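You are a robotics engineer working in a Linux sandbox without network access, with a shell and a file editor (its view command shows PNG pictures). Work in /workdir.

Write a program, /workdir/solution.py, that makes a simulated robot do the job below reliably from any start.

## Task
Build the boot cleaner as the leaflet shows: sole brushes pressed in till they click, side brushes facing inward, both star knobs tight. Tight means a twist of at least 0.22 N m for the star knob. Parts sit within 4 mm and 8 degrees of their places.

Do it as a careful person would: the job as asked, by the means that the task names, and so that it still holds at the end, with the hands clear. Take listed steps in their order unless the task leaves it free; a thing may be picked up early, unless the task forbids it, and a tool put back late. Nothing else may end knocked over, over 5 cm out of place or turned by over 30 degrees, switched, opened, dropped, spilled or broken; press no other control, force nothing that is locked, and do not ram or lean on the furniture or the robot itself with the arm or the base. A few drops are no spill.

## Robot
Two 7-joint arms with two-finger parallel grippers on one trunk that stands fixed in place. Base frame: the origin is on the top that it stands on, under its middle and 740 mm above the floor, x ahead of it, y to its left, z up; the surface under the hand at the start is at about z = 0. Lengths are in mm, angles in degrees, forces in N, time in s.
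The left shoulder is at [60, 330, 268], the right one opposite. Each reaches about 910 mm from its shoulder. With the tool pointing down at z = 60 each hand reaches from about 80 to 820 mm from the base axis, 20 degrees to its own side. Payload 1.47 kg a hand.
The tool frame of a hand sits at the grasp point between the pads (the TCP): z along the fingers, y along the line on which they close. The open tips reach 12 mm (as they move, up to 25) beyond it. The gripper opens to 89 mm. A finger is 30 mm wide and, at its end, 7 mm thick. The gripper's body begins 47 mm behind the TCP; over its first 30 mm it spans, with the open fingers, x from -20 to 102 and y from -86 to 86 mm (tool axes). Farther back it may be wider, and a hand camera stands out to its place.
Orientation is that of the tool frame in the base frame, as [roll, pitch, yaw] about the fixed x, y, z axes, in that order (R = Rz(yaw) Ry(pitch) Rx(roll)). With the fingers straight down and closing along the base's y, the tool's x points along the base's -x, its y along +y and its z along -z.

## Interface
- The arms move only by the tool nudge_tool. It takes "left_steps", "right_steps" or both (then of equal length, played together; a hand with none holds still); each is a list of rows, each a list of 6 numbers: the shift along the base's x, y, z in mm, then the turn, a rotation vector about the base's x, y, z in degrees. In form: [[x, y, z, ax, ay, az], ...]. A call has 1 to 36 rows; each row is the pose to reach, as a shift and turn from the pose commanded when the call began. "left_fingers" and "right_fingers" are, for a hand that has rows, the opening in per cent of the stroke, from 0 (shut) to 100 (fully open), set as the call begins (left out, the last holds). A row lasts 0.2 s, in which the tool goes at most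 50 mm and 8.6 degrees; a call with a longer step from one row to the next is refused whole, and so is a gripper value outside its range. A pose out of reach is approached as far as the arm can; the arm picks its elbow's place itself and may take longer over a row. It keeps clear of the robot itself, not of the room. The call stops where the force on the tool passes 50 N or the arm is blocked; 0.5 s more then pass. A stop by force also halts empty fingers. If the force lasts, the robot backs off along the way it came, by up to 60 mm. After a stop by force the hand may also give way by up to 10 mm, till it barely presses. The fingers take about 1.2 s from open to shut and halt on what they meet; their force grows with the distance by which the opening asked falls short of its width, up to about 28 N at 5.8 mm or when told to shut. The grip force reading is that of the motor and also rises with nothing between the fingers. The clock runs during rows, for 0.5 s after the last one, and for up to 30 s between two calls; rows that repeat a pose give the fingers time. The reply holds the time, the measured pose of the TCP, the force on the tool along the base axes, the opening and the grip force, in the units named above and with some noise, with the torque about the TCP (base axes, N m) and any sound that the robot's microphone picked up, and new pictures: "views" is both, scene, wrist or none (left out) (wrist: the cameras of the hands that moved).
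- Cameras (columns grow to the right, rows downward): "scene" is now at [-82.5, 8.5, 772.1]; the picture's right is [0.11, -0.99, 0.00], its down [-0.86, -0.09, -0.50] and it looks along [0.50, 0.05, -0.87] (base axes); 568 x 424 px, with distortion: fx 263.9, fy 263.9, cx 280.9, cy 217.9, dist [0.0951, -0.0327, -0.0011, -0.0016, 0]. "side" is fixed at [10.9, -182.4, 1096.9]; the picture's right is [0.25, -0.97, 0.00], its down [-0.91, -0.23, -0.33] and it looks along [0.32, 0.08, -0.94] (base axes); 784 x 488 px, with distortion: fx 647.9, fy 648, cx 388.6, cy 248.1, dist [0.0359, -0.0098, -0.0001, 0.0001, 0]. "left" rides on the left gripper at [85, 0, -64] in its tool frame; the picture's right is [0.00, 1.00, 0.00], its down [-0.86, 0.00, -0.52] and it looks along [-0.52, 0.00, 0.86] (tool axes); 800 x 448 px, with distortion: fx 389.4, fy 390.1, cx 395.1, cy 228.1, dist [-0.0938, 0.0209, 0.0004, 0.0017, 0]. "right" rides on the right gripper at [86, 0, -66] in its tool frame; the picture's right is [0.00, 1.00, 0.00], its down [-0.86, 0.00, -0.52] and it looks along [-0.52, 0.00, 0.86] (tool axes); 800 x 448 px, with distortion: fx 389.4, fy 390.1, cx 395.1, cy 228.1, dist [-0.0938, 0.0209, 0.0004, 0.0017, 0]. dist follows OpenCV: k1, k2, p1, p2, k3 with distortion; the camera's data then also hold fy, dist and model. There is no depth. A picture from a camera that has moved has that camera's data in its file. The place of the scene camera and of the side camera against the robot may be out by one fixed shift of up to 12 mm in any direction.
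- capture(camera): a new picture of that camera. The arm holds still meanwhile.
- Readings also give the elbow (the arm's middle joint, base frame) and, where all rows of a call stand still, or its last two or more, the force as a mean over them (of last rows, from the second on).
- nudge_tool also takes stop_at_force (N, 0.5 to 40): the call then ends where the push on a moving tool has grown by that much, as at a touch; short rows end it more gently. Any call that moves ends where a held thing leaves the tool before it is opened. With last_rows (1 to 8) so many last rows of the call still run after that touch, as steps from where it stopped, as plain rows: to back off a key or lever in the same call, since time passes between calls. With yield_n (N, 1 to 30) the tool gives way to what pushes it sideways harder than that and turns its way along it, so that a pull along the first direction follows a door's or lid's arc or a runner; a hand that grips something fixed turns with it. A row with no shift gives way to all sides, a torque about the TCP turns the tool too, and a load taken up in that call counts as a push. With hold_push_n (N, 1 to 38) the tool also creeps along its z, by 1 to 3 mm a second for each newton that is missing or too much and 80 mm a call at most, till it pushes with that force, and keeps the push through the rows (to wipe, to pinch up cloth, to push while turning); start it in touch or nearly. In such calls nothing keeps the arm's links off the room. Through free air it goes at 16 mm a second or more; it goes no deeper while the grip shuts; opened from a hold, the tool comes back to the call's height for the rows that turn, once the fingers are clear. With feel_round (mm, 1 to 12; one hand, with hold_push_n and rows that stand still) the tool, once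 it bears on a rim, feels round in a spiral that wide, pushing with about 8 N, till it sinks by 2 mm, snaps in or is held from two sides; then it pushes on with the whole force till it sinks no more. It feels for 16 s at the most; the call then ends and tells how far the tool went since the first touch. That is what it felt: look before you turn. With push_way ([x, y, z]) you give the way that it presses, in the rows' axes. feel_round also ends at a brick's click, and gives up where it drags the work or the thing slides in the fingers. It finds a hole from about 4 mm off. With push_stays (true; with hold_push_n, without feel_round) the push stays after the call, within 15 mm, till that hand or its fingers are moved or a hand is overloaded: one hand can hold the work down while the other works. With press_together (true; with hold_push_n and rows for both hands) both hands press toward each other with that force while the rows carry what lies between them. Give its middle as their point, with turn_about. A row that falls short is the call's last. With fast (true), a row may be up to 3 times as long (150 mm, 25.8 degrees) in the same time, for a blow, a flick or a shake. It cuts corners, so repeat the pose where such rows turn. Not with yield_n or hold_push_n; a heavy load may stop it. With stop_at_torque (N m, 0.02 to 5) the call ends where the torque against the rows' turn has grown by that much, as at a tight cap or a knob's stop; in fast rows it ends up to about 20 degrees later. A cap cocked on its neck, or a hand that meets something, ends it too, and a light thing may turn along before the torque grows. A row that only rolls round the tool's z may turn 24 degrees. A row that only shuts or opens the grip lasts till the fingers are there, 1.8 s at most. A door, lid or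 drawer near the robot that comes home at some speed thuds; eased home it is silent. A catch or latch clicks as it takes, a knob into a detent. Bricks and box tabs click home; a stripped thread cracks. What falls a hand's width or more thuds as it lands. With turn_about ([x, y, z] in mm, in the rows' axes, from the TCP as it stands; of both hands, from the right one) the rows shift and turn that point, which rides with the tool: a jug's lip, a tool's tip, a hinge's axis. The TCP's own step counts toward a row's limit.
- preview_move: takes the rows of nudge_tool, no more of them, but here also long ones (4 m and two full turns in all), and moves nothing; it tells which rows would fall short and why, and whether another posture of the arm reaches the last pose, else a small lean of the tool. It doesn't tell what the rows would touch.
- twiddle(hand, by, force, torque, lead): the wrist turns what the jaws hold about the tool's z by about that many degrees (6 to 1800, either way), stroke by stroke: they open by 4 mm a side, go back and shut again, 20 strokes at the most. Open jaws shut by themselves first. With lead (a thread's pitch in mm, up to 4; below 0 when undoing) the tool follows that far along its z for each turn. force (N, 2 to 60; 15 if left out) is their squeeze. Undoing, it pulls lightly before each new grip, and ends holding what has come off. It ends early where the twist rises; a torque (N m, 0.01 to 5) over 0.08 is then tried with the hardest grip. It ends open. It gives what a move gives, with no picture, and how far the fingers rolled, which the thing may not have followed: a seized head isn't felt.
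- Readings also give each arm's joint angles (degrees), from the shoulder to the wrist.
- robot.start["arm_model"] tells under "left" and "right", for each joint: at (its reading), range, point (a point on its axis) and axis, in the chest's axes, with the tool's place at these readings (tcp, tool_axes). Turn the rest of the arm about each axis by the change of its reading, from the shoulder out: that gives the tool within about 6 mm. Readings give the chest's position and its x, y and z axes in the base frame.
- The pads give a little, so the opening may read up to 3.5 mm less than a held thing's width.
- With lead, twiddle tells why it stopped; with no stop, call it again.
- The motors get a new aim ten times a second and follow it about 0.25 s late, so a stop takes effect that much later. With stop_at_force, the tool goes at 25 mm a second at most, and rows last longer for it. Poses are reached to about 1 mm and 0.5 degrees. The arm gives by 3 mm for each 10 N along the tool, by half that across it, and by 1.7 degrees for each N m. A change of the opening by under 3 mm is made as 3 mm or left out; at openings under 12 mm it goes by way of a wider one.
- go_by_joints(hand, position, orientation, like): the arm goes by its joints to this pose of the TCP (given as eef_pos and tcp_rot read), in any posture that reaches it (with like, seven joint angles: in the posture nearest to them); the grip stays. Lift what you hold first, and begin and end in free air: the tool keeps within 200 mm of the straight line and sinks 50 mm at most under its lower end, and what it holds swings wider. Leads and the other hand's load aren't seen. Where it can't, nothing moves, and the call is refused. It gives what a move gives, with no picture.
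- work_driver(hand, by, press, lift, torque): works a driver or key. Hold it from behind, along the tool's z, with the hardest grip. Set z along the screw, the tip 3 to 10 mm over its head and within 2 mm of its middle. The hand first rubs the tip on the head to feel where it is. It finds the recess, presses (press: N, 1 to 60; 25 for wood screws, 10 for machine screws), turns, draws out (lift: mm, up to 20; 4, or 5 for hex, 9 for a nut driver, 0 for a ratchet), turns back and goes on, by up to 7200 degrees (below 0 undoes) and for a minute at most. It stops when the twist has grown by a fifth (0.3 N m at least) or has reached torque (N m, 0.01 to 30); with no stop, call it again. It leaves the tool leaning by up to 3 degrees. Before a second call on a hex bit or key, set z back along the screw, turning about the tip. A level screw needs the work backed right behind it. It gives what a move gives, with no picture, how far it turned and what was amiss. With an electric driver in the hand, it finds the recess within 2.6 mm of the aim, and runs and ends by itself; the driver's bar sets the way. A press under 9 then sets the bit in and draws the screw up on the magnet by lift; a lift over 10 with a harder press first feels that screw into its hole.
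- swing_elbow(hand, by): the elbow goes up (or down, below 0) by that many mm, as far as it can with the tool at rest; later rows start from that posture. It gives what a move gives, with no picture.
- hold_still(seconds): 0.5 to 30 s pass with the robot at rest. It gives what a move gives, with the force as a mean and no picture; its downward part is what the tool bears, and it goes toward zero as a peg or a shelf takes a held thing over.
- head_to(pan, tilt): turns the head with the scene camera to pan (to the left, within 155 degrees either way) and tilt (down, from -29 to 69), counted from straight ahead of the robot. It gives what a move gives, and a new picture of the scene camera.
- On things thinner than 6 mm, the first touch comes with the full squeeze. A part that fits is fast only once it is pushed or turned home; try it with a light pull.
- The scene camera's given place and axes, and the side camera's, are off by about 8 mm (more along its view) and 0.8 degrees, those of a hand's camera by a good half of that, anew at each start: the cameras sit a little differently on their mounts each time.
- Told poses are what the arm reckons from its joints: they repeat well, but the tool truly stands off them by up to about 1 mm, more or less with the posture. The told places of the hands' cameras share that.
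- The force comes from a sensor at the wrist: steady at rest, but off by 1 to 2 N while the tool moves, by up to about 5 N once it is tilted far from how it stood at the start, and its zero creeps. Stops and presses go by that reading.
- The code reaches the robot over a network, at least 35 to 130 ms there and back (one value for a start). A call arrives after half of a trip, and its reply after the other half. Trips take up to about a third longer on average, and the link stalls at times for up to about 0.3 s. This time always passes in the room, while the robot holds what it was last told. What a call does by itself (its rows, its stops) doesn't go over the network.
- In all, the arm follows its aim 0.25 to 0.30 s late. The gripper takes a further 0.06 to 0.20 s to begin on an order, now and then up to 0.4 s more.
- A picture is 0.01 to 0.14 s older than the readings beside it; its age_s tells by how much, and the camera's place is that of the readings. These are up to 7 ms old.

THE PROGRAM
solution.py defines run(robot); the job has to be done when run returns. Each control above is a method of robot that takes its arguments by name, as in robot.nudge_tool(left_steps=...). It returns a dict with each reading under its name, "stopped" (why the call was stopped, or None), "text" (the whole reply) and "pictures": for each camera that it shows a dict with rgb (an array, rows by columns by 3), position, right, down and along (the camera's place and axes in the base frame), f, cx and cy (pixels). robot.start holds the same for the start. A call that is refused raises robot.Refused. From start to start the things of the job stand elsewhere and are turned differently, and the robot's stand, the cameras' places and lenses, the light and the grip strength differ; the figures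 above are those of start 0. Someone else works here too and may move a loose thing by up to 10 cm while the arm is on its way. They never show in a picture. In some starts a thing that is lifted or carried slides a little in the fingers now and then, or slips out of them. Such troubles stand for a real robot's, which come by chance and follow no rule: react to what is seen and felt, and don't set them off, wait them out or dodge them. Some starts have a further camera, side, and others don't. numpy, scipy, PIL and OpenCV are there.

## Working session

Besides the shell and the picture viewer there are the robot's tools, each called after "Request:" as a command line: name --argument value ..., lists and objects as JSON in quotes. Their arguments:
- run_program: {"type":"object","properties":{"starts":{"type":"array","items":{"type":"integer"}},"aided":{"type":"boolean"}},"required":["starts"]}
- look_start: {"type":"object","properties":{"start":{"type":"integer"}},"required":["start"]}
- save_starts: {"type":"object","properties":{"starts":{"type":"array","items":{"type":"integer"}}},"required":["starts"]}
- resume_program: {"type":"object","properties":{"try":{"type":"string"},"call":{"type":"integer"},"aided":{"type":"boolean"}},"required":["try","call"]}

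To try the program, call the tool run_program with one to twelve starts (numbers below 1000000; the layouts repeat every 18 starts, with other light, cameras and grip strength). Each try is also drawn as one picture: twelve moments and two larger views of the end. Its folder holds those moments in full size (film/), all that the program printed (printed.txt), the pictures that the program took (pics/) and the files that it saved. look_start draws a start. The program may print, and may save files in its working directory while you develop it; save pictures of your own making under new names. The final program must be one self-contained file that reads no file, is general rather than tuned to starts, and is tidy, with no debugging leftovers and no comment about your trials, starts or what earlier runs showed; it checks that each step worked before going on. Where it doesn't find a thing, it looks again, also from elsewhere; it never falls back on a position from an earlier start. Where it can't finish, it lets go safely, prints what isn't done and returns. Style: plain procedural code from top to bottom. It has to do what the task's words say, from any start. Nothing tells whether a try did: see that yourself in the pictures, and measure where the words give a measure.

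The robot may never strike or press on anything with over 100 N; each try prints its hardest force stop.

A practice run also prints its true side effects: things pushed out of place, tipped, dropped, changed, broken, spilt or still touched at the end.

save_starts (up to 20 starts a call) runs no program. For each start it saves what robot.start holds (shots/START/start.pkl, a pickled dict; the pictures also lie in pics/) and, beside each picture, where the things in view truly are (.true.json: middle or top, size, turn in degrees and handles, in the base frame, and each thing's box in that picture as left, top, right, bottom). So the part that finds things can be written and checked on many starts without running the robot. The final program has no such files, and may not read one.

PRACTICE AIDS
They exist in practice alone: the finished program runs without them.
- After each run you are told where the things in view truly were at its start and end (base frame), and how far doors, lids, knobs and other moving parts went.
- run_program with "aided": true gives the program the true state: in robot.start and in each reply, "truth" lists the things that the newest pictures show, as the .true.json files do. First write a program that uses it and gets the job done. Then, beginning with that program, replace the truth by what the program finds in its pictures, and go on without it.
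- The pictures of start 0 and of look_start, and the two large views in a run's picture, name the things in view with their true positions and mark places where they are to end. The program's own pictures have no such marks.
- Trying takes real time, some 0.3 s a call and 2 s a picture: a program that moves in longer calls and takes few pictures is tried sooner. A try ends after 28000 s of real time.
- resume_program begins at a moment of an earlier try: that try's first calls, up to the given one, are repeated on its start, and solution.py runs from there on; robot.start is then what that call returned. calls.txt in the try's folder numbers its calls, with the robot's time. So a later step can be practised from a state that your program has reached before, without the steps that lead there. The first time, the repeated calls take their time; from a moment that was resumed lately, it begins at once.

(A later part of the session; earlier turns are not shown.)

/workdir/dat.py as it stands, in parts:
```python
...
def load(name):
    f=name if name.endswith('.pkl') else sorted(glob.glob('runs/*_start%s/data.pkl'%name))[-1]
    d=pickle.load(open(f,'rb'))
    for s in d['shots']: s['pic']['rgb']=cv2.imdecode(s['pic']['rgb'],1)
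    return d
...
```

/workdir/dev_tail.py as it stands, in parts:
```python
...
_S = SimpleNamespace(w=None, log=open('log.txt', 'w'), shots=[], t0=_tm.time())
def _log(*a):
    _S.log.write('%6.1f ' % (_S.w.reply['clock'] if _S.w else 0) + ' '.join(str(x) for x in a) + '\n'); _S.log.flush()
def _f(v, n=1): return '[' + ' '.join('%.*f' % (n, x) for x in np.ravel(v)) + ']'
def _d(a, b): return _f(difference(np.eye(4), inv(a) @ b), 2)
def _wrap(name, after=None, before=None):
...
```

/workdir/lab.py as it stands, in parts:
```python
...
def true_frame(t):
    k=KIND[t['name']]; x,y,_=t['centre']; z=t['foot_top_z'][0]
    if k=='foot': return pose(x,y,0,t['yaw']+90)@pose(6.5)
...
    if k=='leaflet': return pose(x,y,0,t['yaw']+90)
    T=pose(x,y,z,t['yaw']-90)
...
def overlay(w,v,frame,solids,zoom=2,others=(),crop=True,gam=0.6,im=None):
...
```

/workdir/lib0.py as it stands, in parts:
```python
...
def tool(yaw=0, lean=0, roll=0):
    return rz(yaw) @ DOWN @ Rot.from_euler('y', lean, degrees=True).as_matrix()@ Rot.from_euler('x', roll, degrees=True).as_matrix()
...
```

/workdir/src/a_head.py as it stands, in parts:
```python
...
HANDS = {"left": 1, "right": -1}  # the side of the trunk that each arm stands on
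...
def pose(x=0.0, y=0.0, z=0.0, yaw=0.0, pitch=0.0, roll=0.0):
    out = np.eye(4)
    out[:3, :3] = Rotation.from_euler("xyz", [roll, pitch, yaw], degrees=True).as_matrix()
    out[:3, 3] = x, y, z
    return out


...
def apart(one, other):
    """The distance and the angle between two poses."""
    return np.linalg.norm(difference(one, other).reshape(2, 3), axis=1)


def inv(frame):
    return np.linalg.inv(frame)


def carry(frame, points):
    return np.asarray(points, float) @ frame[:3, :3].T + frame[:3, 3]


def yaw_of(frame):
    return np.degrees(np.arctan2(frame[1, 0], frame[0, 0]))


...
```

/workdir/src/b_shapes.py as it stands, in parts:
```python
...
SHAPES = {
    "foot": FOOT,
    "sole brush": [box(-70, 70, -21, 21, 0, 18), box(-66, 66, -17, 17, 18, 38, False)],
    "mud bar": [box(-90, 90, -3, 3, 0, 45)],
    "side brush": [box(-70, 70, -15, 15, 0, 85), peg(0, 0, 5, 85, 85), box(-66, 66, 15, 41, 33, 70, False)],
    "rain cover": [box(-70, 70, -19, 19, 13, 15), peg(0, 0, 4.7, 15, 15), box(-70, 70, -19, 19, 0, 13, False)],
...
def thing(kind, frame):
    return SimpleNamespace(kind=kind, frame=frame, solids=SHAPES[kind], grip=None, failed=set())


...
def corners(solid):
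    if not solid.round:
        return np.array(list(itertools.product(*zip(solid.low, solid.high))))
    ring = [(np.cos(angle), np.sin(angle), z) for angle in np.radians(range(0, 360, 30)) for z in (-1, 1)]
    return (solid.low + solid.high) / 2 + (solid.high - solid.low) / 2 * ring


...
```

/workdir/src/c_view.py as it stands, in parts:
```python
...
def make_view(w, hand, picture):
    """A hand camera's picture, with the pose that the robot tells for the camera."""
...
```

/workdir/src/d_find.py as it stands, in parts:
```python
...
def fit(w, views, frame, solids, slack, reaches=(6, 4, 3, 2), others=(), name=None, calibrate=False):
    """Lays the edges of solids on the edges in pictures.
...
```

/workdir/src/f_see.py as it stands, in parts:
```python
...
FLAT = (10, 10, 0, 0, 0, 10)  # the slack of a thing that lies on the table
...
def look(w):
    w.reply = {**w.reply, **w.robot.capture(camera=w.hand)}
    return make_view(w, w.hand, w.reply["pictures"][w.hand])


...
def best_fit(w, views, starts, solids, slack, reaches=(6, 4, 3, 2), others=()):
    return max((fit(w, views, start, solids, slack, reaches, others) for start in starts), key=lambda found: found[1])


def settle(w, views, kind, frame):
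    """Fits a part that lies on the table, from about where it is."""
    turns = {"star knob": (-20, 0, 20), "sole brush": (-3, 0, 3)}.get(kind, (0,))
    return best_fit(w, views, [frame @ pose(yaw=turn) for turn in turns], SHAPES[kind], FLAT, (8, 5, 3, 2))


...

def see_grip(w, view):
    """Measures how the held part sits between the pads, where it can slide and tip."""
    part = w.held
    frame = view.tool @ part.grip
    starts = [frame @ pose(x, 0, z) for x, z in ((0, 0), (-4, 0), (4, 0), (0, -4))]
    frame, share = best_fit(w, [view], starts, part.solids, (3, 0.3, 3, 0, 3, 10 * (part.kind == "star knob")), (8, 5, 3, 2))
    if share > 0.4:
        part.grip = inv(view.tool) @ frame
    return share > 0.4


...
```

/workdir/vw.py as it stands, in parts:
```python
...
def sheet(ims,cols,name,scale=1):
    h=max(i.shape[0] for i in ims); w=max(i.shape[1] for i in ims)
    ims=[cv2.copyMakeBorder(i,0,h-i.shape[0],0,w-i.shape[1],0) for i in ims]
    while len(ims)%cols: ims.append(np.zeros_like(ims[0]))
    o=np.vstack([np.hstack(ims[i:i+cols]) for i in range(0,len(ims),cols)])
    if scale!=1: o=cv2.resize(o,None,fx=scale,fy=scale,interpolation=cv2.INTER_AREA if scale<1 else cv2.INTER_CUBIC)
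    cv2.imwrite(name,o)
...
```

```bash
cd /workdir; cat src/g_steps.py dev_tail.py mk.sh; cat runs/014_start18/log.txt
```

```text
# ---------------------------------------------------------------- the steps

SEARCH = [(0.0, 0.0)] + [(radius * np.cos(angle), radius * np.sin(angle)) for radius, count in ((1.1, 6), (2.2, 12))
                         for angle in np.arange(count) * 2 * np.pi / count]


def set_fingers(w, width):
    move(w, w.hand, w.aim[w.hand], width=width)


def take(w, plan):
    """Looks at a part from above, grips it and lifts it. Tells whether the hand now holds it."""
    part, hand, back = plan.part, plan.hand, pose(z=-HOVER)
    use(w, hand)
    if not travel(w, hand, part.frame @ plan.grasp @ back, plan.swivel, plan.width):
        part.failed.add(plan.name)
        return False
    expected = part.frame
    if not see_part(w, part):
        raise Lost(f"the {part.kind} isn't where it was")
    if np.any(apart(expected, part.frame) > [12, 35 if part.kind == "star knob" else 8]):
        part.failed.clear()
        return False
    if part.kind == "star knob":
        plan.grasp = pose(yaw=yaw_of(expected) - yaw_of(part.frame)) @ plan.grasp
    tool = part.frame @ plan.grasp
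    if not (move(w, hand, tool @ back) and in_reach(w, hand, tool)):
        part.failed.add(plan.name)
        return False
    if move(w, hand, tool, step=5, stop_at_force=5):
        frame, share = fit(w, [look(w)], part.frame, part.solids, FLAT)
        if share > 0.4 and apart(frame, part.frame)[0] < 5:
            set_fingers(w, 0)
            if abs(opening(w, hand) - PARTS[part.kind].width) < 2.5:
                view = look(w)
                frame, _ = fit(w, [view], frame, part.solids, FLAT, (10, 6, 4, 2))
                part.grip, w.held = inv(view.tool) @ frame, part
                move(w, hand, raised(w.aim[hand], 20), step=8)
                move(w, hand, tool @ back, step=20)
                return True
            set_fingers(w, plan.width)
    move(w, hand, tool @ back, step=20)
    return False


def let_go(w, rise=60):
    width, w.held = PARTS[w.held.kind].release, None
    set_fingers(w, width)
    move(w, w.hand, raised(w.aim[w.hand], rise), step=15)


def put_down(w):
    """Sets the held part down on a free spot of the table."""
    part = w.held
    frame, swivel = choose_spot(w, w.hand, part)
    if not travel(w, w.hand, raised(frame, HOVER) @ inv(part.grip), swivel):
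        raise Trouble(f"the {part.kind} can't be brought to a free spot")
    see_grip(w, look(w))
    move(w, w.hand, raised(frame, 15) @ inv(part.grip), step=5, stop_at_force=5)
    move(w, w.hand, raised(frame, -5) @ inv(part.grip), step=1.5, stop_at_force=3)
    part.frame = frame
    part.failed.clear()
    let_go(w, HOVER)


def underside(w):
    """The height of the held part over the foot's underside."""
    return (inv(w.foot.frame) @ tool_pose(w, w.hand) @ w.held.grip)[2, 3]


def lower_into(w, place):
    """Lowers the held part into its place on the foot, by sight and touch. Tells whether it went in."""
    part, data = w.held, PARTS[w.held.kind]

    def tool_at(height, shift=(0, 0)):
        return w.foot.frame @ at_height(place, height) @ pose(*shift) @ inv(part.grip)

    move(w, w.hand, tool_at(data.entry + 10), step=15)
    for number, shift in enumerate(SEARCH[:1] + SEARCH):
        if number % 4 < 2:
            view = look(w)
            see_grip(w, view)
            see_foot(w, view)
        move(w, w.hand, tool_at(data.entry + 4, shift), step=5)
        move(w, w.hand, tool_at(data.bottom - 4, shift), step=1.5, stop_at_force=4)
        if underside(w) < data.bottom + min(2.5, (data.entry - data.bottom) / 2):
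            return True
        move(w, w.hand, raised(w.aim[w.hand], data.entry + 5 - underside(w)), step=5)
    return False


def press_home(w, place):
    """Presses on a sole brush's bristles with the shut fingers. Tells whether it clicked."""
    set_fingers(w, 0)
    for along, force in ((0, 26), (0, 38), (35, 38), (-35, 38)):
        if w.clicked:
            break
        turn = 180 * (abs(wrap(yaw_of(w.aim[w.hand]) - yaw_of(w.foot.frame @ place))) > 90)
        touch = w.foot.frame @ place @ pose(along, 0, 38 + tip_length(0), turn) @ FLIP
        move(w, w.hand, raised(touch, 14), step=20)
        move(w, w.hand, raised(touch, -8), step=2, stop_at_force=4)
        take_reply(w, w.hand, w.robot.nudge_tool(**{w.hand + "_steps": [[0] * 6] * 10}, hold_push_n=force))
        move(w, w.hand, raised(touch, 14), step=10)
    return w.clicked


def tighten(w):
    """Screws the held knob down its rod till the twist rises. Tells whether it did."""
    start, w.held = tool_pose(w, w.hand), None
    for _ in range(6):
        take_reply(w, w.hand, w.robot.twiddle(hand=w.hand, by=1800, lead=1.25, torque=0.4))
        if w.reply["stopped"]:
            break
    return "torque" in (w.reply["stopped"] or "") and start[2, 3] - tool_pose(w, w.hand)[2, 3] > 4


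def build_in(w):
    """Carries the held part to a free seat and fits it there. Tells whether it is in."""
    part, hand, data = w.held, w.hand, PARTS[w.held.kind]
    place, swivel = choose_seat(w, hand, part, part.grip)
    if not travel(w, hand, w.foot.frame @ at_height(place, 160) @ inv(part.grip), swivel):
        return False
    view = look(w)
    see_grip(w, view)
    see_foot(w, view)
    w.clicked = False
    if not lower_into(w, place):
        return False
    if part.kind == "star knob":
        done = tighten(w)
        set_fingers(w, data.release)
        move(w, hand, raised(w.aim[hand], 60), step=15)
    else:
        let_go(w, 50)
        done = part.kind != "sole brush" or press_home(w, place)
    w.loose.remove(part)
    w.built.append((part.kind, place))
    if not done:
        print("not done:", part.kind)
    return True


def build(w):
    survey(w)
    for kind in PARTS:
        for _ in range(20):
            if not free_seats(w, kind):
                break
            try:
                parts = [part for part in w.loose if part.kind == kind]
                if not parts:
                    raise Trouble(f"a {kind} isn't to be found")
                plan = choose_grasp(w, parts)
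                if take(w, plan) and (plan.awkward or not choose_seat(w, w.hand, plan.part, plan.part.grip) or not build_in(w)):
                    put_down(w)
            except Lost as lost:
                print(lost)
                w.held = None
                survey(w)


def run(robot):
    w = SimpleNamespace(robot=robot, reply=robot.start, hand="left", held=None, clicked=False, foot=None,
                        loose=[], built=[], fixed={}, calibrated=set(), mount={hand: np.eye(4) for hand in HANDS})
    w.aim = {hand: tool_pose(w, hand) for hand in HANDS}
    w.trunk = [thing("head's post", pose())] + [thing("arm's base", pose(*shoulder(w, hand))) for hand in HANDS]
    try:
        for hand in HANDS:
            move(w, hand, at_height(w.aim[hand], 400))
        build(w)
    except Trouble as trouble:
        print("Not finished:", trouble)
    for hand in HANDS:
        park(w, hand)


# ======== development only
import pickle as _pk, time as _tm, traceback as _tb
_S = SimpleNamespace(w=None, log=open('log.txt', 'w'), shots=[], t0=_tm.time())
def _log(*a):
    _S.log.write('%6.1f ' % (_S.w.reply['clock'] if _S.w else 0) + ' '.join(str(x) for x in a) + '\n'); _S.log.flush()
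def _f(v, n=1): return '[' + ' '.join('%.*f' % (n, x) for x in np.ravel(v)) + ']'
def _d(a, b): return _f(difference(np.eye(4), inv(a) @ b), 2)
def _wrap(name, after=None, before=None):
    inner = globals()[name]
    def outer(*a, **k):
        if a and isinstance(a[0], SimpleNamespace) and hasattr(a[0], 'robot'): _S.w = a[0]
        b = before(*a, **k) if before else None
        try: r = inner(*a, **k)
        except Exception as e: _log(name, 'raised', repr(e)); raise
        if after: after(r, b, *a, **k)
        return r
    globals()[name] = outer
def _after_look(v, b, w):
    p = dict(v.picture); p['rgb'] = cv2.imencode('.png', p['rgb'])[1]
    tag = [f.name for f in _tb.extract_stack() if f.name not in ('outer', '_after_look')][-1]
    _S.shots.append(dict(hand=v.hand, tag=tag, pic=p, reply={k: x for k, x in w.reply.items() if k not in ('pictures', 'text')},
        mount=dict(w.mount), foot=w.foot and w.foot.frame, built=list(w.built), held=w.held and (w.held.kind, w.held.grip), loose=[(p.kind, p.frame) for p in w.loose], fixed={k: t.frame for k, t in w.fixed.items()}))
    if tag not in ('look_round', 'calibrate'): _log('  look', len(_S.shots) - 1, tag)
_wrap('look', _after_look)
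def _before_reply(w, hand, reply, aim=None):
    heard = reply['text'][reply['text'].index('heard'):][:60].replace('\n', ' ') if 'heard' in reply['text'] else ''
    r, p, y = reply[hand + '_tcp_rot']; m = pose(*reply[hand + '_eef_pos'], y, p, r)
    e = difference(aim, m) if aim is not None else np.zeros(6)
    if reply['stopped'] or heard or aim is None or np.linalg.norm(e[:3]) > 1.2:
        _log('    reply', hand[0], _f(m[:3, 3]), 'err', _f(e), 'F', _f(reply[hand + '_wrist_force']), 'o', reply[hand + '_opening'], (reply['stopped'] or '')[:70], heard, reply.get('fingers rolled', ''))
_wrap('take_reply', before=_before_reply)
_wrap('choose_grasp', lambda p, b, w, parts: _log('PLAN', p.part.kind, _f(p.part.frame[:2, 3], 0), p.name, 'sw', p.swivel, 'w', p.width, 'awk', p.awkward))
_wrap('choose_spot', lambda r, b, *a: _log('SPOT', _f(r[0][:2, 3], 0), r[1]))
_wrap('travel', lambda r, b, w, h, g, *a, **k: r or _log('  travel failed', h, _f(g[:3, 3], 0)))
_wrap('in_reach', lambda r, b, w, h, g: r or _log('  not in reach', h, _f(g[:3, 3], 0)))
_wrap('take', lambda r, b, w, p: _log(' take', r, _d(inv(p.grasp), p.part.grip) if r else ''))
_wrap('fit', lambda r, b, *a, **k: setattr(_S, 'share', r[1]))
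_wrap('best_fit', lambda r, b, *a, **k: setattr(_S, 'share', r[1]))
_wrap('see_part', lambda r, b, w, p: _log('  see_part', r, _d(b, p.frame), '%.2f' % _S.share), lambda w, p: p.frame)
_wrap('see_grip', lambda r, b, w, v: _log('  see_grip', r, _d(b, w.held.grip), '%.2f' % _S.share), lambda w, v: w.held.grip)
_wrap('see_foot', lambda r, b, w, v: _log('  see_foot', r, _d(b, w.foot.frame), '%.2f' % _S.share), lambda w, v: w.foot.frame)
_wrap('lower_into', lambda r, b, w, p: _log(' lower_into', r, '%.1f' % underside(w), _f(p[:2, 3], 0)))
_wrap('press_home', lambda r, b, *a: _log(' press_home', r))
_wrap('tighten', lambda r, b, *a: _log(' tighten', r))
_wrap('calibrate', lambda r, b, w, h, v: _log('calib', h, _d(np.eye(4), w.mount[h]), _f([*w.foot.frame[:2, 3], yaw_of(w.foot.frame)]), '%.2f' % _S.share))
_wrap('list_parts', lambda r, b, w, v: _log('parts', r, *[p.kind[:4] + _f([*p.frame[:2, 3], yaw_of(p.frame)], 0) for p in w.loose]))
_run = run
def run(robot):
    try: _run(robot)
    finally:
        st = {k: v for k, v in robot.start.items() if k not in ('pictures', 'truth', 'text')}
        _pk.dump(dict(start=st, shots=_S.shots, truth=[]), open('data.pkl', 'wb'))
        print('pictures', len(_S.shots), 'real s', round(_tm.time() - _S.t0))
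#!/bin/sh
cd /workdir; cat src/*.py > solution.py; [ "$1" = final ] || cat dev_tail.py >> solution.py; python3 -m py_compile solution.py && wc -l solution.py
   9.7     reply l [378.8 471.4 389.5] err [-1.2 1.4 -0.5 -0.3 0.1 0.2] F [0.0 0.2 -0.3] o 0.0   
  80.8 calib right [-3.94 0.13 3.40 0.09 0.08 -0.13] [378.4 59.5 -4.3] 0.82
 108.9 calib left [0.60 -3.08 1.61 0.18 0.46 -0.16] [378.9 60.0 -4.4] 0.85
 108.9 parts True sole[250 -344 163] sole[307 290 10] sole[449 450 78] mud [545 21 88] side[339 -164 180] side[637 74 -83] rain[157 -6 151] rain[319 -249 4] star[179 -148 41] star[595 214 1]
 108.9 PLAN sole brush [449 450] ('left', 20) sw 0 w 66 awk False
 137.1   look 20 see_part
 137.1   see_part True [2.37 -1.95 0.00 0.00 0.00 -3.04] 0.62
 143.7   look 21 take
 146.0   look 22 take
 149.0  take True [-1.37 2.23 -0.51 0.00 -0.10 -1.75]
 153.3   look 23 build_in
 153.3   see_grip True [-1.33 0.67 -4.75 -0.00 -3.41 0.00] 0.85
 153.3   see_foot True [-0.04 -0.09 -0.28 0.00 0.00 -0.01] 0.83
 156.0   look 24 lower_into
 156.0   see_grip True [0.22 -0.24 -0.28 -0.00 -0.06 0.00] 0.82
 156.0   see_foot True [-0.02 -0.24 0.10 0.00 0.00 -0.02] 0.76
 157.4     reply l [414.6 55.0 54.2] err [-0.9 -0.2 7.1 -0.1 -0.2 0.0] F [-1.1 0.7 -0.6] o 41.9 stopped in row 8 (left hand): the force on the tool changed by as much  
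 160.6   look 25 lower_into
 160.6   see_grip True [6.56 0.46 -12.05 -0.00 -10.62 -0.00] 0.76
 160.6   see_foot True [1.01 -0.18 1.28 0.00 0.00 -0.04] 0.74
 162.1     reply l [419.9 54.4 54.8] err [1.3 0.1 0.9 -0.0 0.2 0.0] F [-0.5 0.9 0.4] o 41.9 stopped in row 10 (left hand): the force on the tool changed by as muc  
 165.0  lower_into True 10.3 [0 0]
 170.3     reply l [379.4 59.6 75.6] err [-0.4 0.2 6.9 -0.0 -0.1 0.1] F [-0.4 0.6 0.7] o 0.0 stopped in row 10 (left hand): the force on the tool changed by as muc  
 172.8     reply l [379.4 59.6 74.6] err [0.0 0.0 0.0 0.0 0.0 0.0] F [-9.2 7.8 23.7] o 0.0  heard: snap 
 175.5     reply l [379.3 59.5 79.6] err [-0.5 0.1 -11.1 0.1 -0.0 0.1] F [-0.5 0.2 -0.3] o 0.0   
 176.5  press_home True
```

```bash
cd /workdir; cat lab.py dat.py vw.py; ls runs runs/014_start18
```

```text
from dat import *
import types,glob
for f in sorted(glob.glob('src/*.py')): exec(compile(open(f).read(),f,'exec'))
KIND={'boot cleaner foot':'foot','side brush':'side brush','rain cover':'rain cover','mud bar':'mud bar','sole brush':'sole brush','star knob':'star knob','boot cleaner leaflet':'leaflet','slotted rest':'rest'}
def true_frame(t):
    k=KIND[t['name']]; x,y,_=t['centre']; z=t['foot_top_z'][0]
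    if k=='foot': return pose(x,y,0,t['yaw']+90)@pose(6.5)
    if k in('mud bar','rest','star knob'): return pose(x,y,z,t['yaw'])
    if k=='leaflet': return pose(x,y,0,t['yaw']+90)
    T=pose(x,y,z,t['yaw']-90)
    return T@pose(0,-13) if k=='side brush' else T
def world(d):
    w=SimpleNamespace(robot=SimpleNamespace(start=d['start']),reply=None,aim={},mount={h:np.eye(4) for h in HANDS},things=[],foot=None,calibrated=set(),trunk=[thing("head's post",pose())]+[thing("arm's base",pose(60,330*s)) for s in (-1,1)])
    w.truth=[(KIND[t['name']],true_frame(t)) for t in d['truth']]
    w.views=[]
    for s in d['shots']:
        w.reply=s['reply']; v=make_view(w,s['hand'],s['pic']); v.tag=s['tag']; w.views.append(v)
    return w
def vshow(v,gam=0.65): return g(v.picture['rgb'][:,:,::-1],gam).copy()
SETS=['16','20','21','22','25','26']

def overlay(w,v,frame,solids,zoom=2,others=(),crop=True,gam=0.6,im=None):
    eye=eye_of(w,v); le=carry(inv(frame),eye[:3,3]); P,_=edge_points(solids,le); P=P[~hidden(P,le,solids)]
    uv=project(v,eye,carry(frame,P))
    if im is None: im=cv2.resize(vshow(v,gam)*(0.6+0.4*v.free[...,None]),None,fx=zoom,fy=zoom,interpolation=cv2.INTER_CUBIC).clip(0,255).astype(np.uint8)
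    q=((uv+0.5)*zoom-0.5).round().astype(int)
    for a,b in q: cv2.circle(im,(int(a),int(b)),1,(255,0,255),-1)
    if crop:
        lo=np.clip(q.min(0)-25,0,None); hi=np.clip(q.max(0)+25,30,None); im=im[lo[1]:hi[1],lo[0]:hi[0]]
    return im[::-1,::-1].copy()
def err(T,F,sym=360):
    d=inv(T)@F; a=(yaw_of(d)+sym/2)%sym-sym/2
    return np.array([d[0,3],d[1,3],d[2,3],a])
FLAT=[20,20,0,0,0,10]
def calib(w):
    sv=[v for v in w.views if v.tag=='survey']
    s,F=find(w,sv,'foot')[0]
    out={}
    for h in HANDS:
        fv=[v for v in w.views if v.tag in('foot','survey') and v.hand==h]
        F,s1=fit(w,fv,F,[PLATE],FLAT,(30,15,8,5),name='green',calibrate=True)
        c=[fit(w,fv,G,FOOT,FLAT,(4,3)) for G in (F,F@pose(-13,yaw=180))]
        F=max(c,key=lambda c:c[1])[0]
        F,s2=fit(w,fv,F,FOOT,FLAT,(4,3,2,2),calibrate=True)
        w.calibrated.add(h)
        for v in w.views:
            if v.hand==h: blank_robot(w,v)
        out[h]=(F,s,s1,c[0][1],c[1][1],s2)
    return out
def ready(n):
    w=world(load(n)); M=pickle.load(open('my/mounts.pkl','rb')); w.mount=M[n][0]; w.calibrated=set(HANDS); w.feet=M[n][1]
    for v in w.views: blank_robot(w,v)
    return w
SYM={'side brush':360,'foot':360,'leaflet':360,'star knob':0.001}
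def judge(w,kind,found):
    out=[]
    for s,F in found:
        T=min((T for k,T in w.truth if k==kind),key=lambda T:np.linalg.norm(T[:2,3]-F[:2,3])); e=err(T,F,SYM.get(kind,180))
        out.append('%.2f(%.0f,%.0f,%.0f)'%(s,e[0],e[1],e[3]))
    return ' '.join(out)
import pickle,cv2,numpy as np,glob
from vw import sheet,g
np.set_printoptions(precision=2,suppress=True,linewidth=200)
def load(name):
    f=name if name.endswith('.pkl') else sorted(glob.glob('runs/*_start%s/data.pkl'%name))[-1]
    d=pickle.load(open(f,'rb'))
    for s in d['shots']: s['pic']['rgb']=cv2.imdecode(s['pic']['rgb'],1)
    return d
def show(s,gam=0.65): return g(s['pic']['rgb'][::-1,::-1,::-1],gam).copy()
import pickle,cv2,numpy as np,sys
def g(im,gam=0.65): return (255*(im/255.)**gam).astype(np.uint8)
def sheet(ims,cols,name,scale=1):
    h=max(i.shape[0] for i in ims); w=max(i.shape[1] for i in ims)
    ims=[cv2.copyMakeBorder(i,0,h-i.shape[0],0,w-i.shape[1],0) for i in ims]
    while len(ims)%cols: ims.append(np.zeros_like(ims[0]))
    o=np.vstack([np.hstack(ims[i:i+cols]) for i in range(0,len(ims),cols)])
    if scale!=1: o=cv2.resize(o,None,fx=scale,fy=scale,interpolation=cv2.INTER_AREA if scale<1 else cv2.INTER_CUBIC)
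    cv2.imwrite(name,o)
def bgr(s,gam=0.65,label=True,flip=False):
    im=g(s['pic']['rgb'][:,:,::-1],gam)
    if flip: im=im[::-1,::-1]
    im=im.copy()
    if label: cv2.putText(im,str(s['tag']),(5,20),0,0.6,(0,0,255),2)
    return im
if __name__=='__main__':
    sh=pickle.load(open(sys.argv[1],'rb'))
    idx=eval(sys.argv[2]) if len(sys.argv)>2 else range(len(sh))
    print([(i,s['tag']) for i,s in enumerate(sh)])
    sheet([bgr(sh[i],flip=sh[i]['cam'] in('left','right')) for i in idx],int(sys.argv[3]) if len(sys.argv)>3 else 2,'my/a.png',float(sys.argv[4]) if len(sys.argv)>4 else 1)
runs:
002_start0
003_start0
004_start0
005_start0
006_start0
007_start0
008_start0
009_start0
010_start16
010_start20
011_start21
011_start22
011_start25
011_start26
012_start7
013_start6
014_start18

runs/014_start18:
calls.txt
data.pkl
film
film.png
log.txt
pics
printed.txt
solution.py
```

```bash
cd /workdir; cat > lab2.py <<'E'
from lab import *
def replay(n):
    d=load(n)
    w=SimpleNamespace(robot=SimpleNamespace(start=d['start']),reply=None,aim={},mount=d['shots'][-1]['mount'],foot=None,calibrated=set(HANDS),trunk=[thing("head's post",pose())]+[thing("arm's base",pose(60,330*s)) for s in (-1,1)])
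    w.shots=d['shots']
    return w
def shot(w,i):
    s=w.shots[i]; w.reply=s['reply']; w.hand=s['hand']
    w.foot=thing('foot',s['foot']) if s['foot'] is not None else None; w.built=s['built']; w.loose=[thing(k,f) for k,f in s['loose']]; w.fixed={k:thing(k,f) for k,f in s['fixed'].items()}
    w.held=None
    if s['held']:
        w.held=thing(s['held'][0],None); w.held.grip=s['held'][1]
    v=make_view(w,s['hand'],s['pic']); v.tag=s['tag']; v.truth=[(KIND[t['name']],true_frame(t)) for t in s['reply'].get('truth',[])]
    return v
E
cat > t10.py <<'E'
from lab2 import *
w=replay('18')
ims=[]
for i in (20,21,22,23,24,25):
    v=shot(w,i)
    print(i,v.tag,[ (k,F[:3,3],round(yaw_of(F),1)) for k,F in v.truth if k=='sole brush'])
    if w.held: F=v.tool@w.held.grip
    else: F=min((p.frame for p in w.loose),key=lambda f:np.linalg.norm(f[:2,3]-v.tool[:2,3]))
    ims.append(overlay(w,v,F,SHAPES['sole brush'],zoom=1,crop=False))
sheet(ims,2,'my/a.png')
E
python3 t10.py
```

```text
20 see_part [('sole brush', array([307., 291.,   0.]), np.float64(-170.0)), ('sole brush', array([450., 451.,   0.]), np.float64(-103.0)), ('sole brush', array([ 250., -342.,    0.]), np.float64(-20.0))]
21 take [('sole brush', array([307., 291.,   0.]), np.float64(-170.0)), ('sole brush', array([450., 451.,   0.]), np.float64(-103.0)), ('sole brush', array([ 250., -342.,    0.]), np.float64(-20.0))]
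22 take [('sole brush', array([307., 291.,   0.]), np.float64(-170.0)), ('sole brush', array([451., 451.,   0.]), np.float64(-106.0)), ('sole brush', array([ 250., -342.,    0.]), np.float64(-20.0))]
23 build_in [('sole brush', array([307., 291.,   0.]), np.float64(-170.0)), ('sole brush', array([378.,  58., 160.]), np.float64(177.0)), ('sole brush', array([ 250., -342.,    0.]), np.float64(-20.0))]
24 lower_into [('sole brush', array([307., 291.,   0.]), np.float64(-170.0)), ('sole brush', array([381.,  57.,  30.]), np.float64(177.0)), ('sole brush', array([ 250., -342.,    0.]), np.float64(-20.0))]
25 lower_into [('sole brush', array([307., 291.,   0.]), np.float64(-170.0)), ('sole brush', array([382.,  57.,  27.]), np.float64(177.0)), ('sole brush', array([ 250., -342.,    0.]), np.float64(-20.0))]
```

View /workdir/my/a.png

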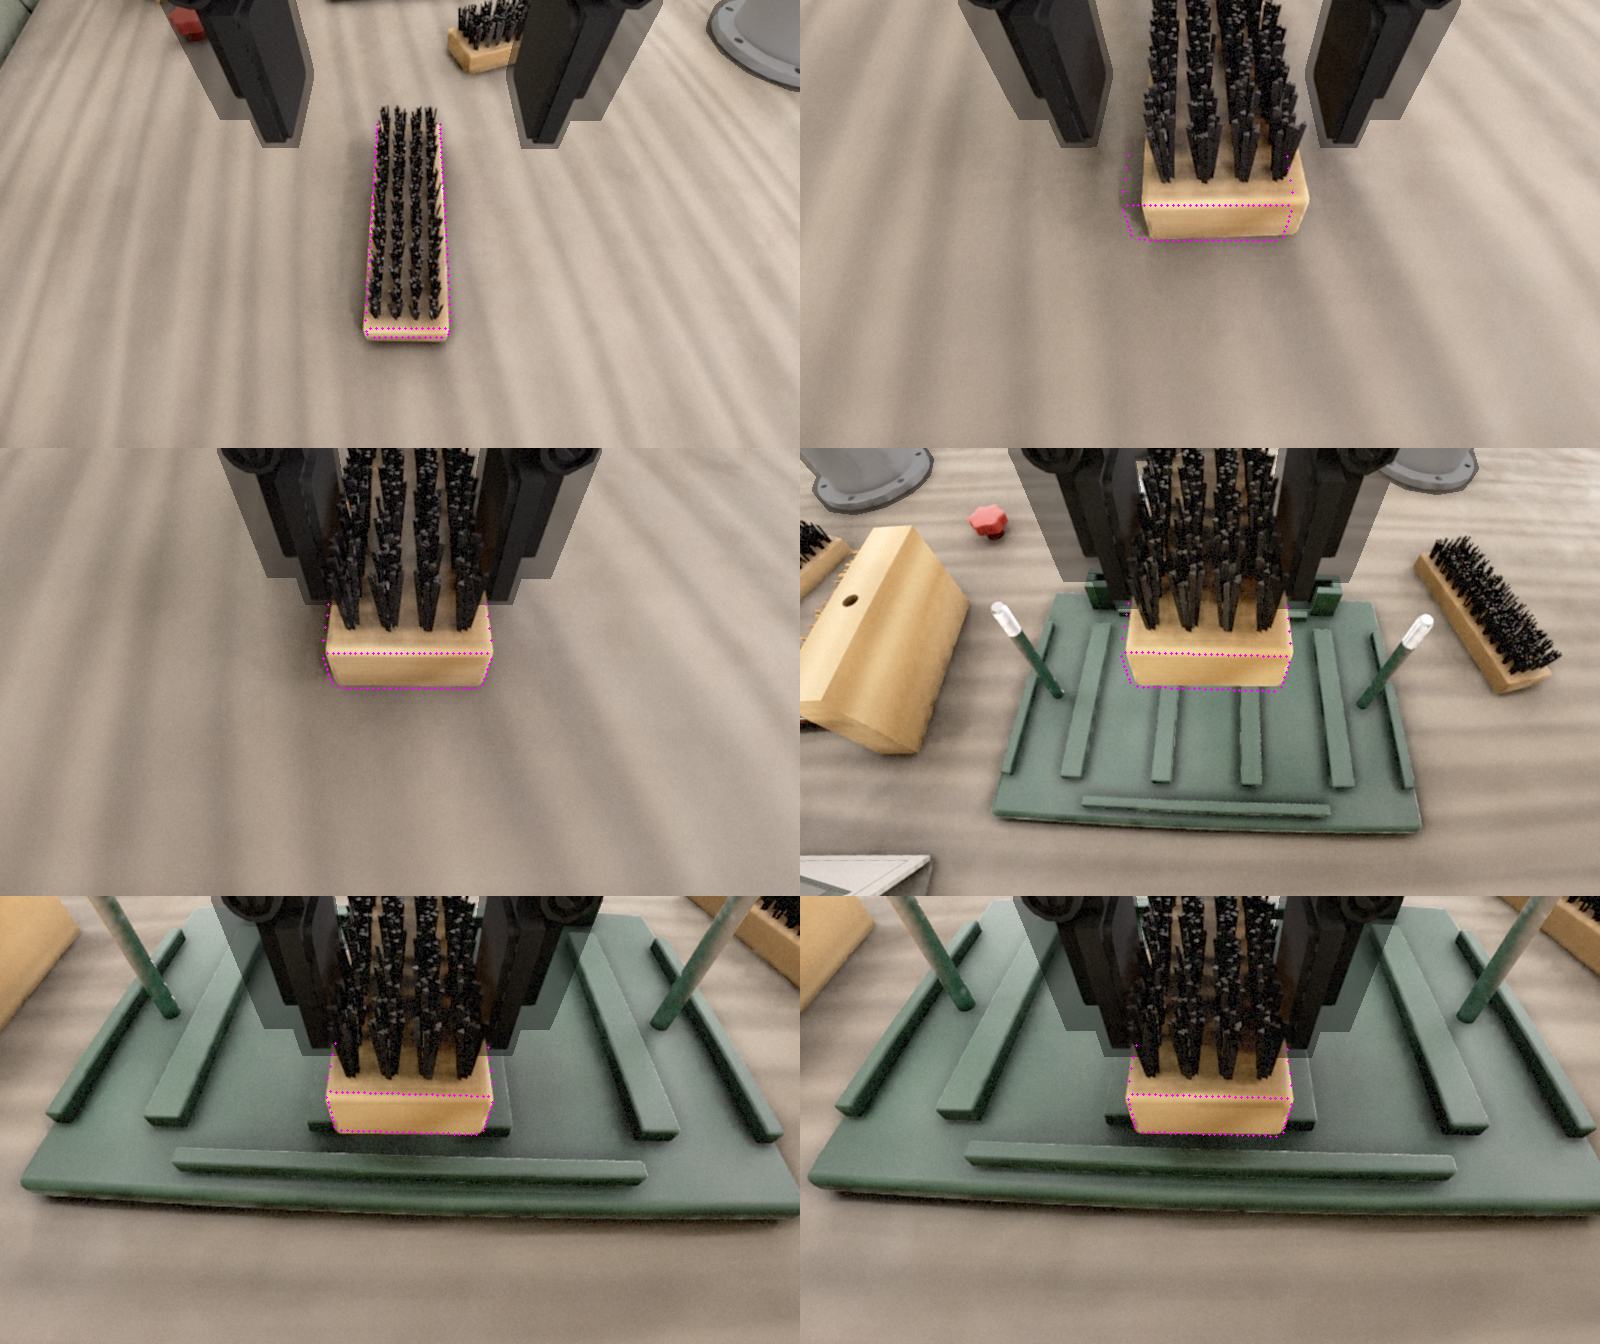

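```bash
cd /workdir; python3 - <<'E'
import re
p='src/g_steps.py'; s=open(p).read()
s=s.replace("""                view = look(w)
                frame, _ = fit(w, [view], frame, part.solids, FLAT, (10, 6, 4, 2))
                part.grip, w.held = inv(view.tool) @ frame, part
""","""                w.held = part
                note_grip(w, frame)
""")
s=s.replace("""        frame, share = fit(w, [look(w)], part.frame, part.solids, FLAT)
        if share > 0.4 and apart(frame, part.frame)[0] < 5:
""","""        frame, share = settle(w, [look(w)], part.kind, part.frame)
        if share > 0.4 and apart(frame, part.frame)[0] < 6:
""")
s=s.replace("    w.loose.remove(part)\n","    w.loose = [other for other in w.loose if other is not part]\n")
open(p,'w').write(s)
p='src/f_see.py'; s=open(p).read()
s=s.replace('''def see_grip(w, view):''','''def note_grip(w, frame):
    """Measures how a part that still stands on the table sits between the pads, which have squared it up."""
    part, view = w.held, look(w)
    across = view.tool[:3, 1] * [1, 1, 0]
    frame = pose(*across * (across @ (view.tool - frame)[:3, 3])) @ frame
    if part.kind != "star knob":
        frame = frame @ pose(yaw=(np.degrees(np.arctan2(*across[1::-1])) - yaw_of(frame)) % 180 - 90)
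    frame, _ = best_fit(w, [view], [frame @ pose(x) for x in (0, -2, 2)], part.solids,
                        (3, 1, 0, 0, 0, 10 * (part.kind == "star knob")))
    part.grip = inv(view.tool) @ frame


def see_grip(w, view):''')
s=s.replace("""    starts = [frame @ pose(x, 0, z) for x, z in ((0, 0), (-4, 0), (4, 0), (0, -4))]
    frame, share = best_fit(w, [view], starts, part.solids, (3, 0.3, 3, 0, 3, 10 * (part.kind == "star knob")), (8, 5, 3, 2))
    if share > 0.4:
""","""    starts = [frame @ pose(x, 0, z) for x, z in ((0, 0),)]
    frame, share = best_fit(w, [view], starts, part.solids, (1, 0, 1, 0, 0.2, 0), (8, 5, 3, 2))
    _log('   grip fit', _d(view.tool @ part.grip, frame))
    if False:
""")
open(p,'w').write(s)
p='dev_tail.py'; s=open(p).read()
s=s.replace("""    if tag not in ('look_round', 'calibrate'): _log('  look', len(_S.shots) - 1, tag)
""","""    note = ''
    if w.held and 'truth' in w.reply and w.held.grip is not None and tag != 'note_grip':
        F = v.tool @ w.held.grip; top = max(s.high[2] for s in w.held.solids)
        c = carry(F, [0, 13 * (w.held.kind == 'side brush'), top / 2]); zs = carry(F, np.vstack([corners(s) for s in w.held.solids]))[:, 2]
        ts = [t for t in w.reply['truth'] if t['name'] == w.held.kind]
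        if ts:
            t = min(ts, key=lambda t: np.linalg.norm(np.subtract(t['centre'], c)))
            note = 'TRUE-held ' + _f(F[:3, :3].T @ (t['centre'] - c)) + ' z ' + _f(np.subtract(t['foot_top_z'], [zs.min(), zs.max()]))
    if tag not in ('look_round', 'calibrate'): _log('  look', len(_S.shots) - 1, tag, note)
""")
s=s.replace("_wrap('see_grip', lambda r, b, w, v: _log('  see_grip', r, _d(b, w.held.grip), '%.2f' % _S.share), lambda w, v: w.held.grip)","_wrap('see_grip', lambda r, b, w, v: _log('  see_grip', r, _d(b, w.held.grip), '%.2f' % _S.share), lambda w, v: w.held.grip)\n_wrap('note_grip', lambda r, b, w, f: _log('  note_grip %.2f' % _S.share))")
open(p,'w').write(s)
E
./mk.sh
```

```text
1115 solution.py
```

Request:
run_program --starts '[18,19,20,21]' --aided true

```text
start 18: the program crashed; ended at 277 s after 224 calls; force stops 0; side effects: boot sole3 is still touched; picture: runs/015_start18/film.png
truly, at the start (base frame, mm): boot cleaner foot middle [373.0, 59.0, 55.0], turned -94.0 degrees; side brush middle [650.0, 74.0, 43.0], turned 7.0 degrees; rain cover middle [318.0, -249.0, 8.0], turned -86.0 degrees; side brush middle [339.0, -177.0, 43.0], turned -90.0 degrees; rain cover middle [157.0, -6.0, 8.0], turned 61.0 degrees; mud bar middle [546.0, 21.0, 29.0], turned -92.0 degrees; sole brush middle [307.0, 291.0, 19.0], turned -80.0 degrees; sole brush middle [450.0, 451.0, 19.0], turned -13.0 degrees; sole brush middle [250.0, -342.0, 19.0], turned 70.0 degrees; star knob middle [595.0, 213.0, 12.0], turned 60.0 degrees; star knob middle [180.0, -148.0, 12.0], turned -79.0 degrees; boot cleaner leaflet middle [574.0, -327.0, 133.0], turned -90.0 degrees; slotted rest middle [546.0, 21.0, 9.0], turned -92.0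 degrees
truly, at the end (base frame, mm): boot cleaner foot middle [373.0, 59.0, 55.0], turned -94.0 degrees; side brush middle [650.0, 74.0, 43.0], turned 7.0 degrees; rain cover middle [318.0, -249.0, 8.0], turned -86.0 degrees; side brush middle [339.0, -177.0, 43.0], turned -90.0 degrees; rain cover middle [157.0, -6.0, 8.0], turned 61.0 degrees; mud bar middle [546.0, 21.0, 29.0], turned -92.0 degrees; sole brush middle [383.0, 115.0, 31.0], turned -94.0 degrees; sole brush middle [379.0, 59.0, 31.0], turned -94.0 degrees; sole brush middle [214.0, -391.0, 319.0], turned 68.0 degrees; star knob middle [595.0, 213.0, 12.0], turned 60.0 degrees; star knob middle [180.0, -148.0, 12.0], turned -79.0 degrees; boot cleaner leaflet middle [574.0, -327.0, 133.0], turned -90.0 degrees
Not finished: the sole brush can't be brought to a free spot
pictures 36 real s 529
Traceback (most recent call last):
  File "solution.py", line 1111, in run
    try: _run(robot)
         ~~~~^^^^^^^
  File "solution.py", line 1051, in run
    park(w, hand)
    ~~~~^^^^^^^^^
  File "solution.py", line 733, in park
    raise Trouble(f"the {hand} hand can't get out of the way")
<run_path>.Trouble: the right hand can't get out of the way

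start 19: the program ran to its end; ended at 778 s after 623 calls; force stops 0; side effects: none; picture: runs/015_start19/film.png
truly, at the start (base frame, mm): boot cleaner foot middle [304.0, 2.0, 55.0], turned -79.0 degrees; side brush middle [562.0, 126.0, 43.0], turned -9.0 degrees; rain cover middle [238.0, -345.0, 8.0], turned 74.0 degrees; side brush middle [412.0, -277.0, 43.0], turned 154.0 degrees; rain cover middle [66.0, 157.0, 8.0], turned 21.0 degrees; mud bar middle [480.0, 88.0, 29.0], turned -98.0 degrees; sole brush middle [271.0, 217.0, 19.0], turned -83.0 degrees; sole brush middle [253.0, 290.0, 19.0], turned -90.0 degrees; sole brush middle [225.0, -202.0, 19.0], turned -105.0 degrees; star knob middle [386.0, 337.0, 12.0], turned 35.0 degrees; star knob middle [95.0, -61.0, 12.0], turned -18.0 degrees; boot cleaner leaflet middle [604.0, -292.0, 133.0], turned -94.0 degrees; slotted rest middle [480.0, 88.0, 9.0], turned -98.0 degrees
truly, at the end (base frame, mm): boot cleaner foot middle [304.0, 2.0, 55.0], turned -79.0 degrees; side brush middle [562.0, 126.0, 43.0], turned -9.0 degrees; rain cover middle [238.0, -345.0, 8.0], turned 74.0 degrees; side brush middle [412.0, -277.0, 43.0], turned 154.0 degrees; rain cover middle [66.0, 157.0, 8.0], turned 21.0 degrees; mud bar middle [480.0, 88.0, 29.0], turned -98.0 degrees; sole brush middle [310.0, 4.0, 31.0], turned 101.0 degrees; sole brush middle [321.0, -51.0, 31.0], turned -79.0 degrees; sole brush middle [399.0, 56.0, 38.0], turned -105.0 degrees; star knob middle [386.0, 337.0, 12.0], turned 35.0 degrees; star knob middle [95.0, -61.0, 12.0], turned -18.0 degrees
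the sole brush slipped out of the fingers
the sole brush slipped out of the fingers
Not finished: no hand can take the sole brush
pictures 97 real s 1613

start 20: the program ran to its end; ended at 431 s after 332 calls; force stops 0; side effects: boot sole2 is still touched; picture: runs/015_start20/film.png
truly, at the start (base frame, mm): boot cleaner foot middle [372.0, -20.0, 55.0], turned -92.0 degrees; side brush middle [516.0, 252.0, 43.0], turned -35.0 degrees; rain cover middle [264.0, -256.0, 8.0], turned 75.0 degrees; side brush middle [485.0, -288.0, 43.0], turned 5.0 degrees; rain cover middle [111.0, 144.0, 8.0], turned 65.0 degrees; mud bar middle [554.0, 5.0, 29.0], turned -104.0 degrees; sole brush middle [139.0, -20.0, 19.0], turned 40.0 degrees; sole brush middle [317.0, 281.0, 19.0], turned -14.0 degrees; sole brush middle [306.0, -461.0, 19.0], turned -138.0 degrees; star knob middle [394.0, 160.0, 12.0], turned -137.0 degrees; star knob middle [172.0, -129.0, 12.0], turned -92.0 degrees; slotted rest middle [554.0, 5.0, 9.0], turned -104.0 degrees; boot cleaner leaflet middle [660.0, -345.0, 133.0], turned -91.0 degrees
truly, at the end (base frame, mm): boot cleaner foot middle [372.0, -20.0, 55.0], turned -92.0 degrees; side brush middle [516.0, 252.0, 43.0], turned -35.0 degrees; rain cover middle [264.0, -256.0, 8.0], turned 75.0 degrees; side brush middle [485.0, -288.0, 43.0], turned 5.0 degrees; rain cover middle [111.0, 144.0, 8.0], turned 65.0 degrees; mud bar middle [554.0, 5.0, 29.0], turned -104.0 degrees; sole brush middle [379.0, -20.0, 31.0], turned 87.0 degrees; sole brush middle [208.0, 739.0, 364.0], turned -20.0 degrees; sole brush middle [377.0, -76.0, 31.0], turned -93.0 degrees; star knob middle [394.0, 160.0, 12.0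], turned -137.0 degrees; star knob middle [172.0, -129.0, 12.0], turned -92.0 degrees
the sole brush slipped out of the fingers
Not finished: a sole brush isn't to be found
pictures 55 real s 906

start 21: the program crashed; ended at 273 s after 211 calls; force stops 0; side effects: boot sole1 is still touched; picture: runs/015_start21/film.png
truly, at the start (base frame, mm): boot cleaner foot middle [359.0, 166.0, 55.0], turned -91.0 degrees; side brush middle [545.0, 412.0, 43.0], turned -14.0 degrees; rain cover middle [135.0, 28.0, 8.0], turned 6.0 degrees; side brush middle [308.0, -68.0, 43.0], turned -159.0 degrees; rain cover middle [159.0, 147.0, 8.0], turned 89.0 degrees; mud bar middle [527.0, 172.0, 29.0], turned -58.0 degrees; sole brush middle [238.0, 381.0, 19.0], turned 76.0 degrees; sole brush middle [386.0, 563.0, 19.0], turned -23.0 degrees; sole brush middle [358.0, -255.0, 19.0], turned -106.0 degrees; star knob middle [528.0, 287.0, 12.0], turned -85.0 degrees; star knob middle [220.0, -111.0, 12.0], turned 92.0 degrees; slotted rest middle [527.0, 172.0, 9.0], turned -58.0 degrees
truly, at the end (base frame, mm): boot cleaner foot middle [359.0, 166.0, 55.0], turned -91.0 degrees; side brush middle [545.0, 412.0, 43.0], turned -14.0 degrees; rain cover middle [135.0, 28.0, 8.0], turned 6.0 degrees; side brush middle [308.0, -68.0, 43.0], turned -159.0 degrees; rain cover middle [159.0, 147.0, 8.0], turned 89.0 degrees; mud bar middle [527.0, 172.0, 29.0], turned -58.0 degrees; sole brush middle [238.0, 383.0, 319.0], turned 76.0 degrees; sole brush middle [366.0, 165.0, 31.0], turned -91.0 degrees; sole brush middle [365.0, 109.0, 31.0], turned -92.0 degrees; star knob middle [528.0, 287.0, 12.0], turned -85.0 degrees; star knob middle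 [220.0, -111.0, 12.0], turned 92.0 degrees
Not finished: the sole brush can't be brought to a free spot
pictures 33 real s 518
Traceback (most recent call last):
  File "solution.py", line 1111, in run
    try: _run(robot)
         ~~~~^^^^^^^
  File "solution.py", line 1051, in run
    park(w, hand)
    ~~~~^^^^^^^^^
  File "solution.py", line 733, in park
    raise Trouble(f"the {hand} hand can't get out of the way")
<run_path>.Trouble: the left hand can't get out of the way
```

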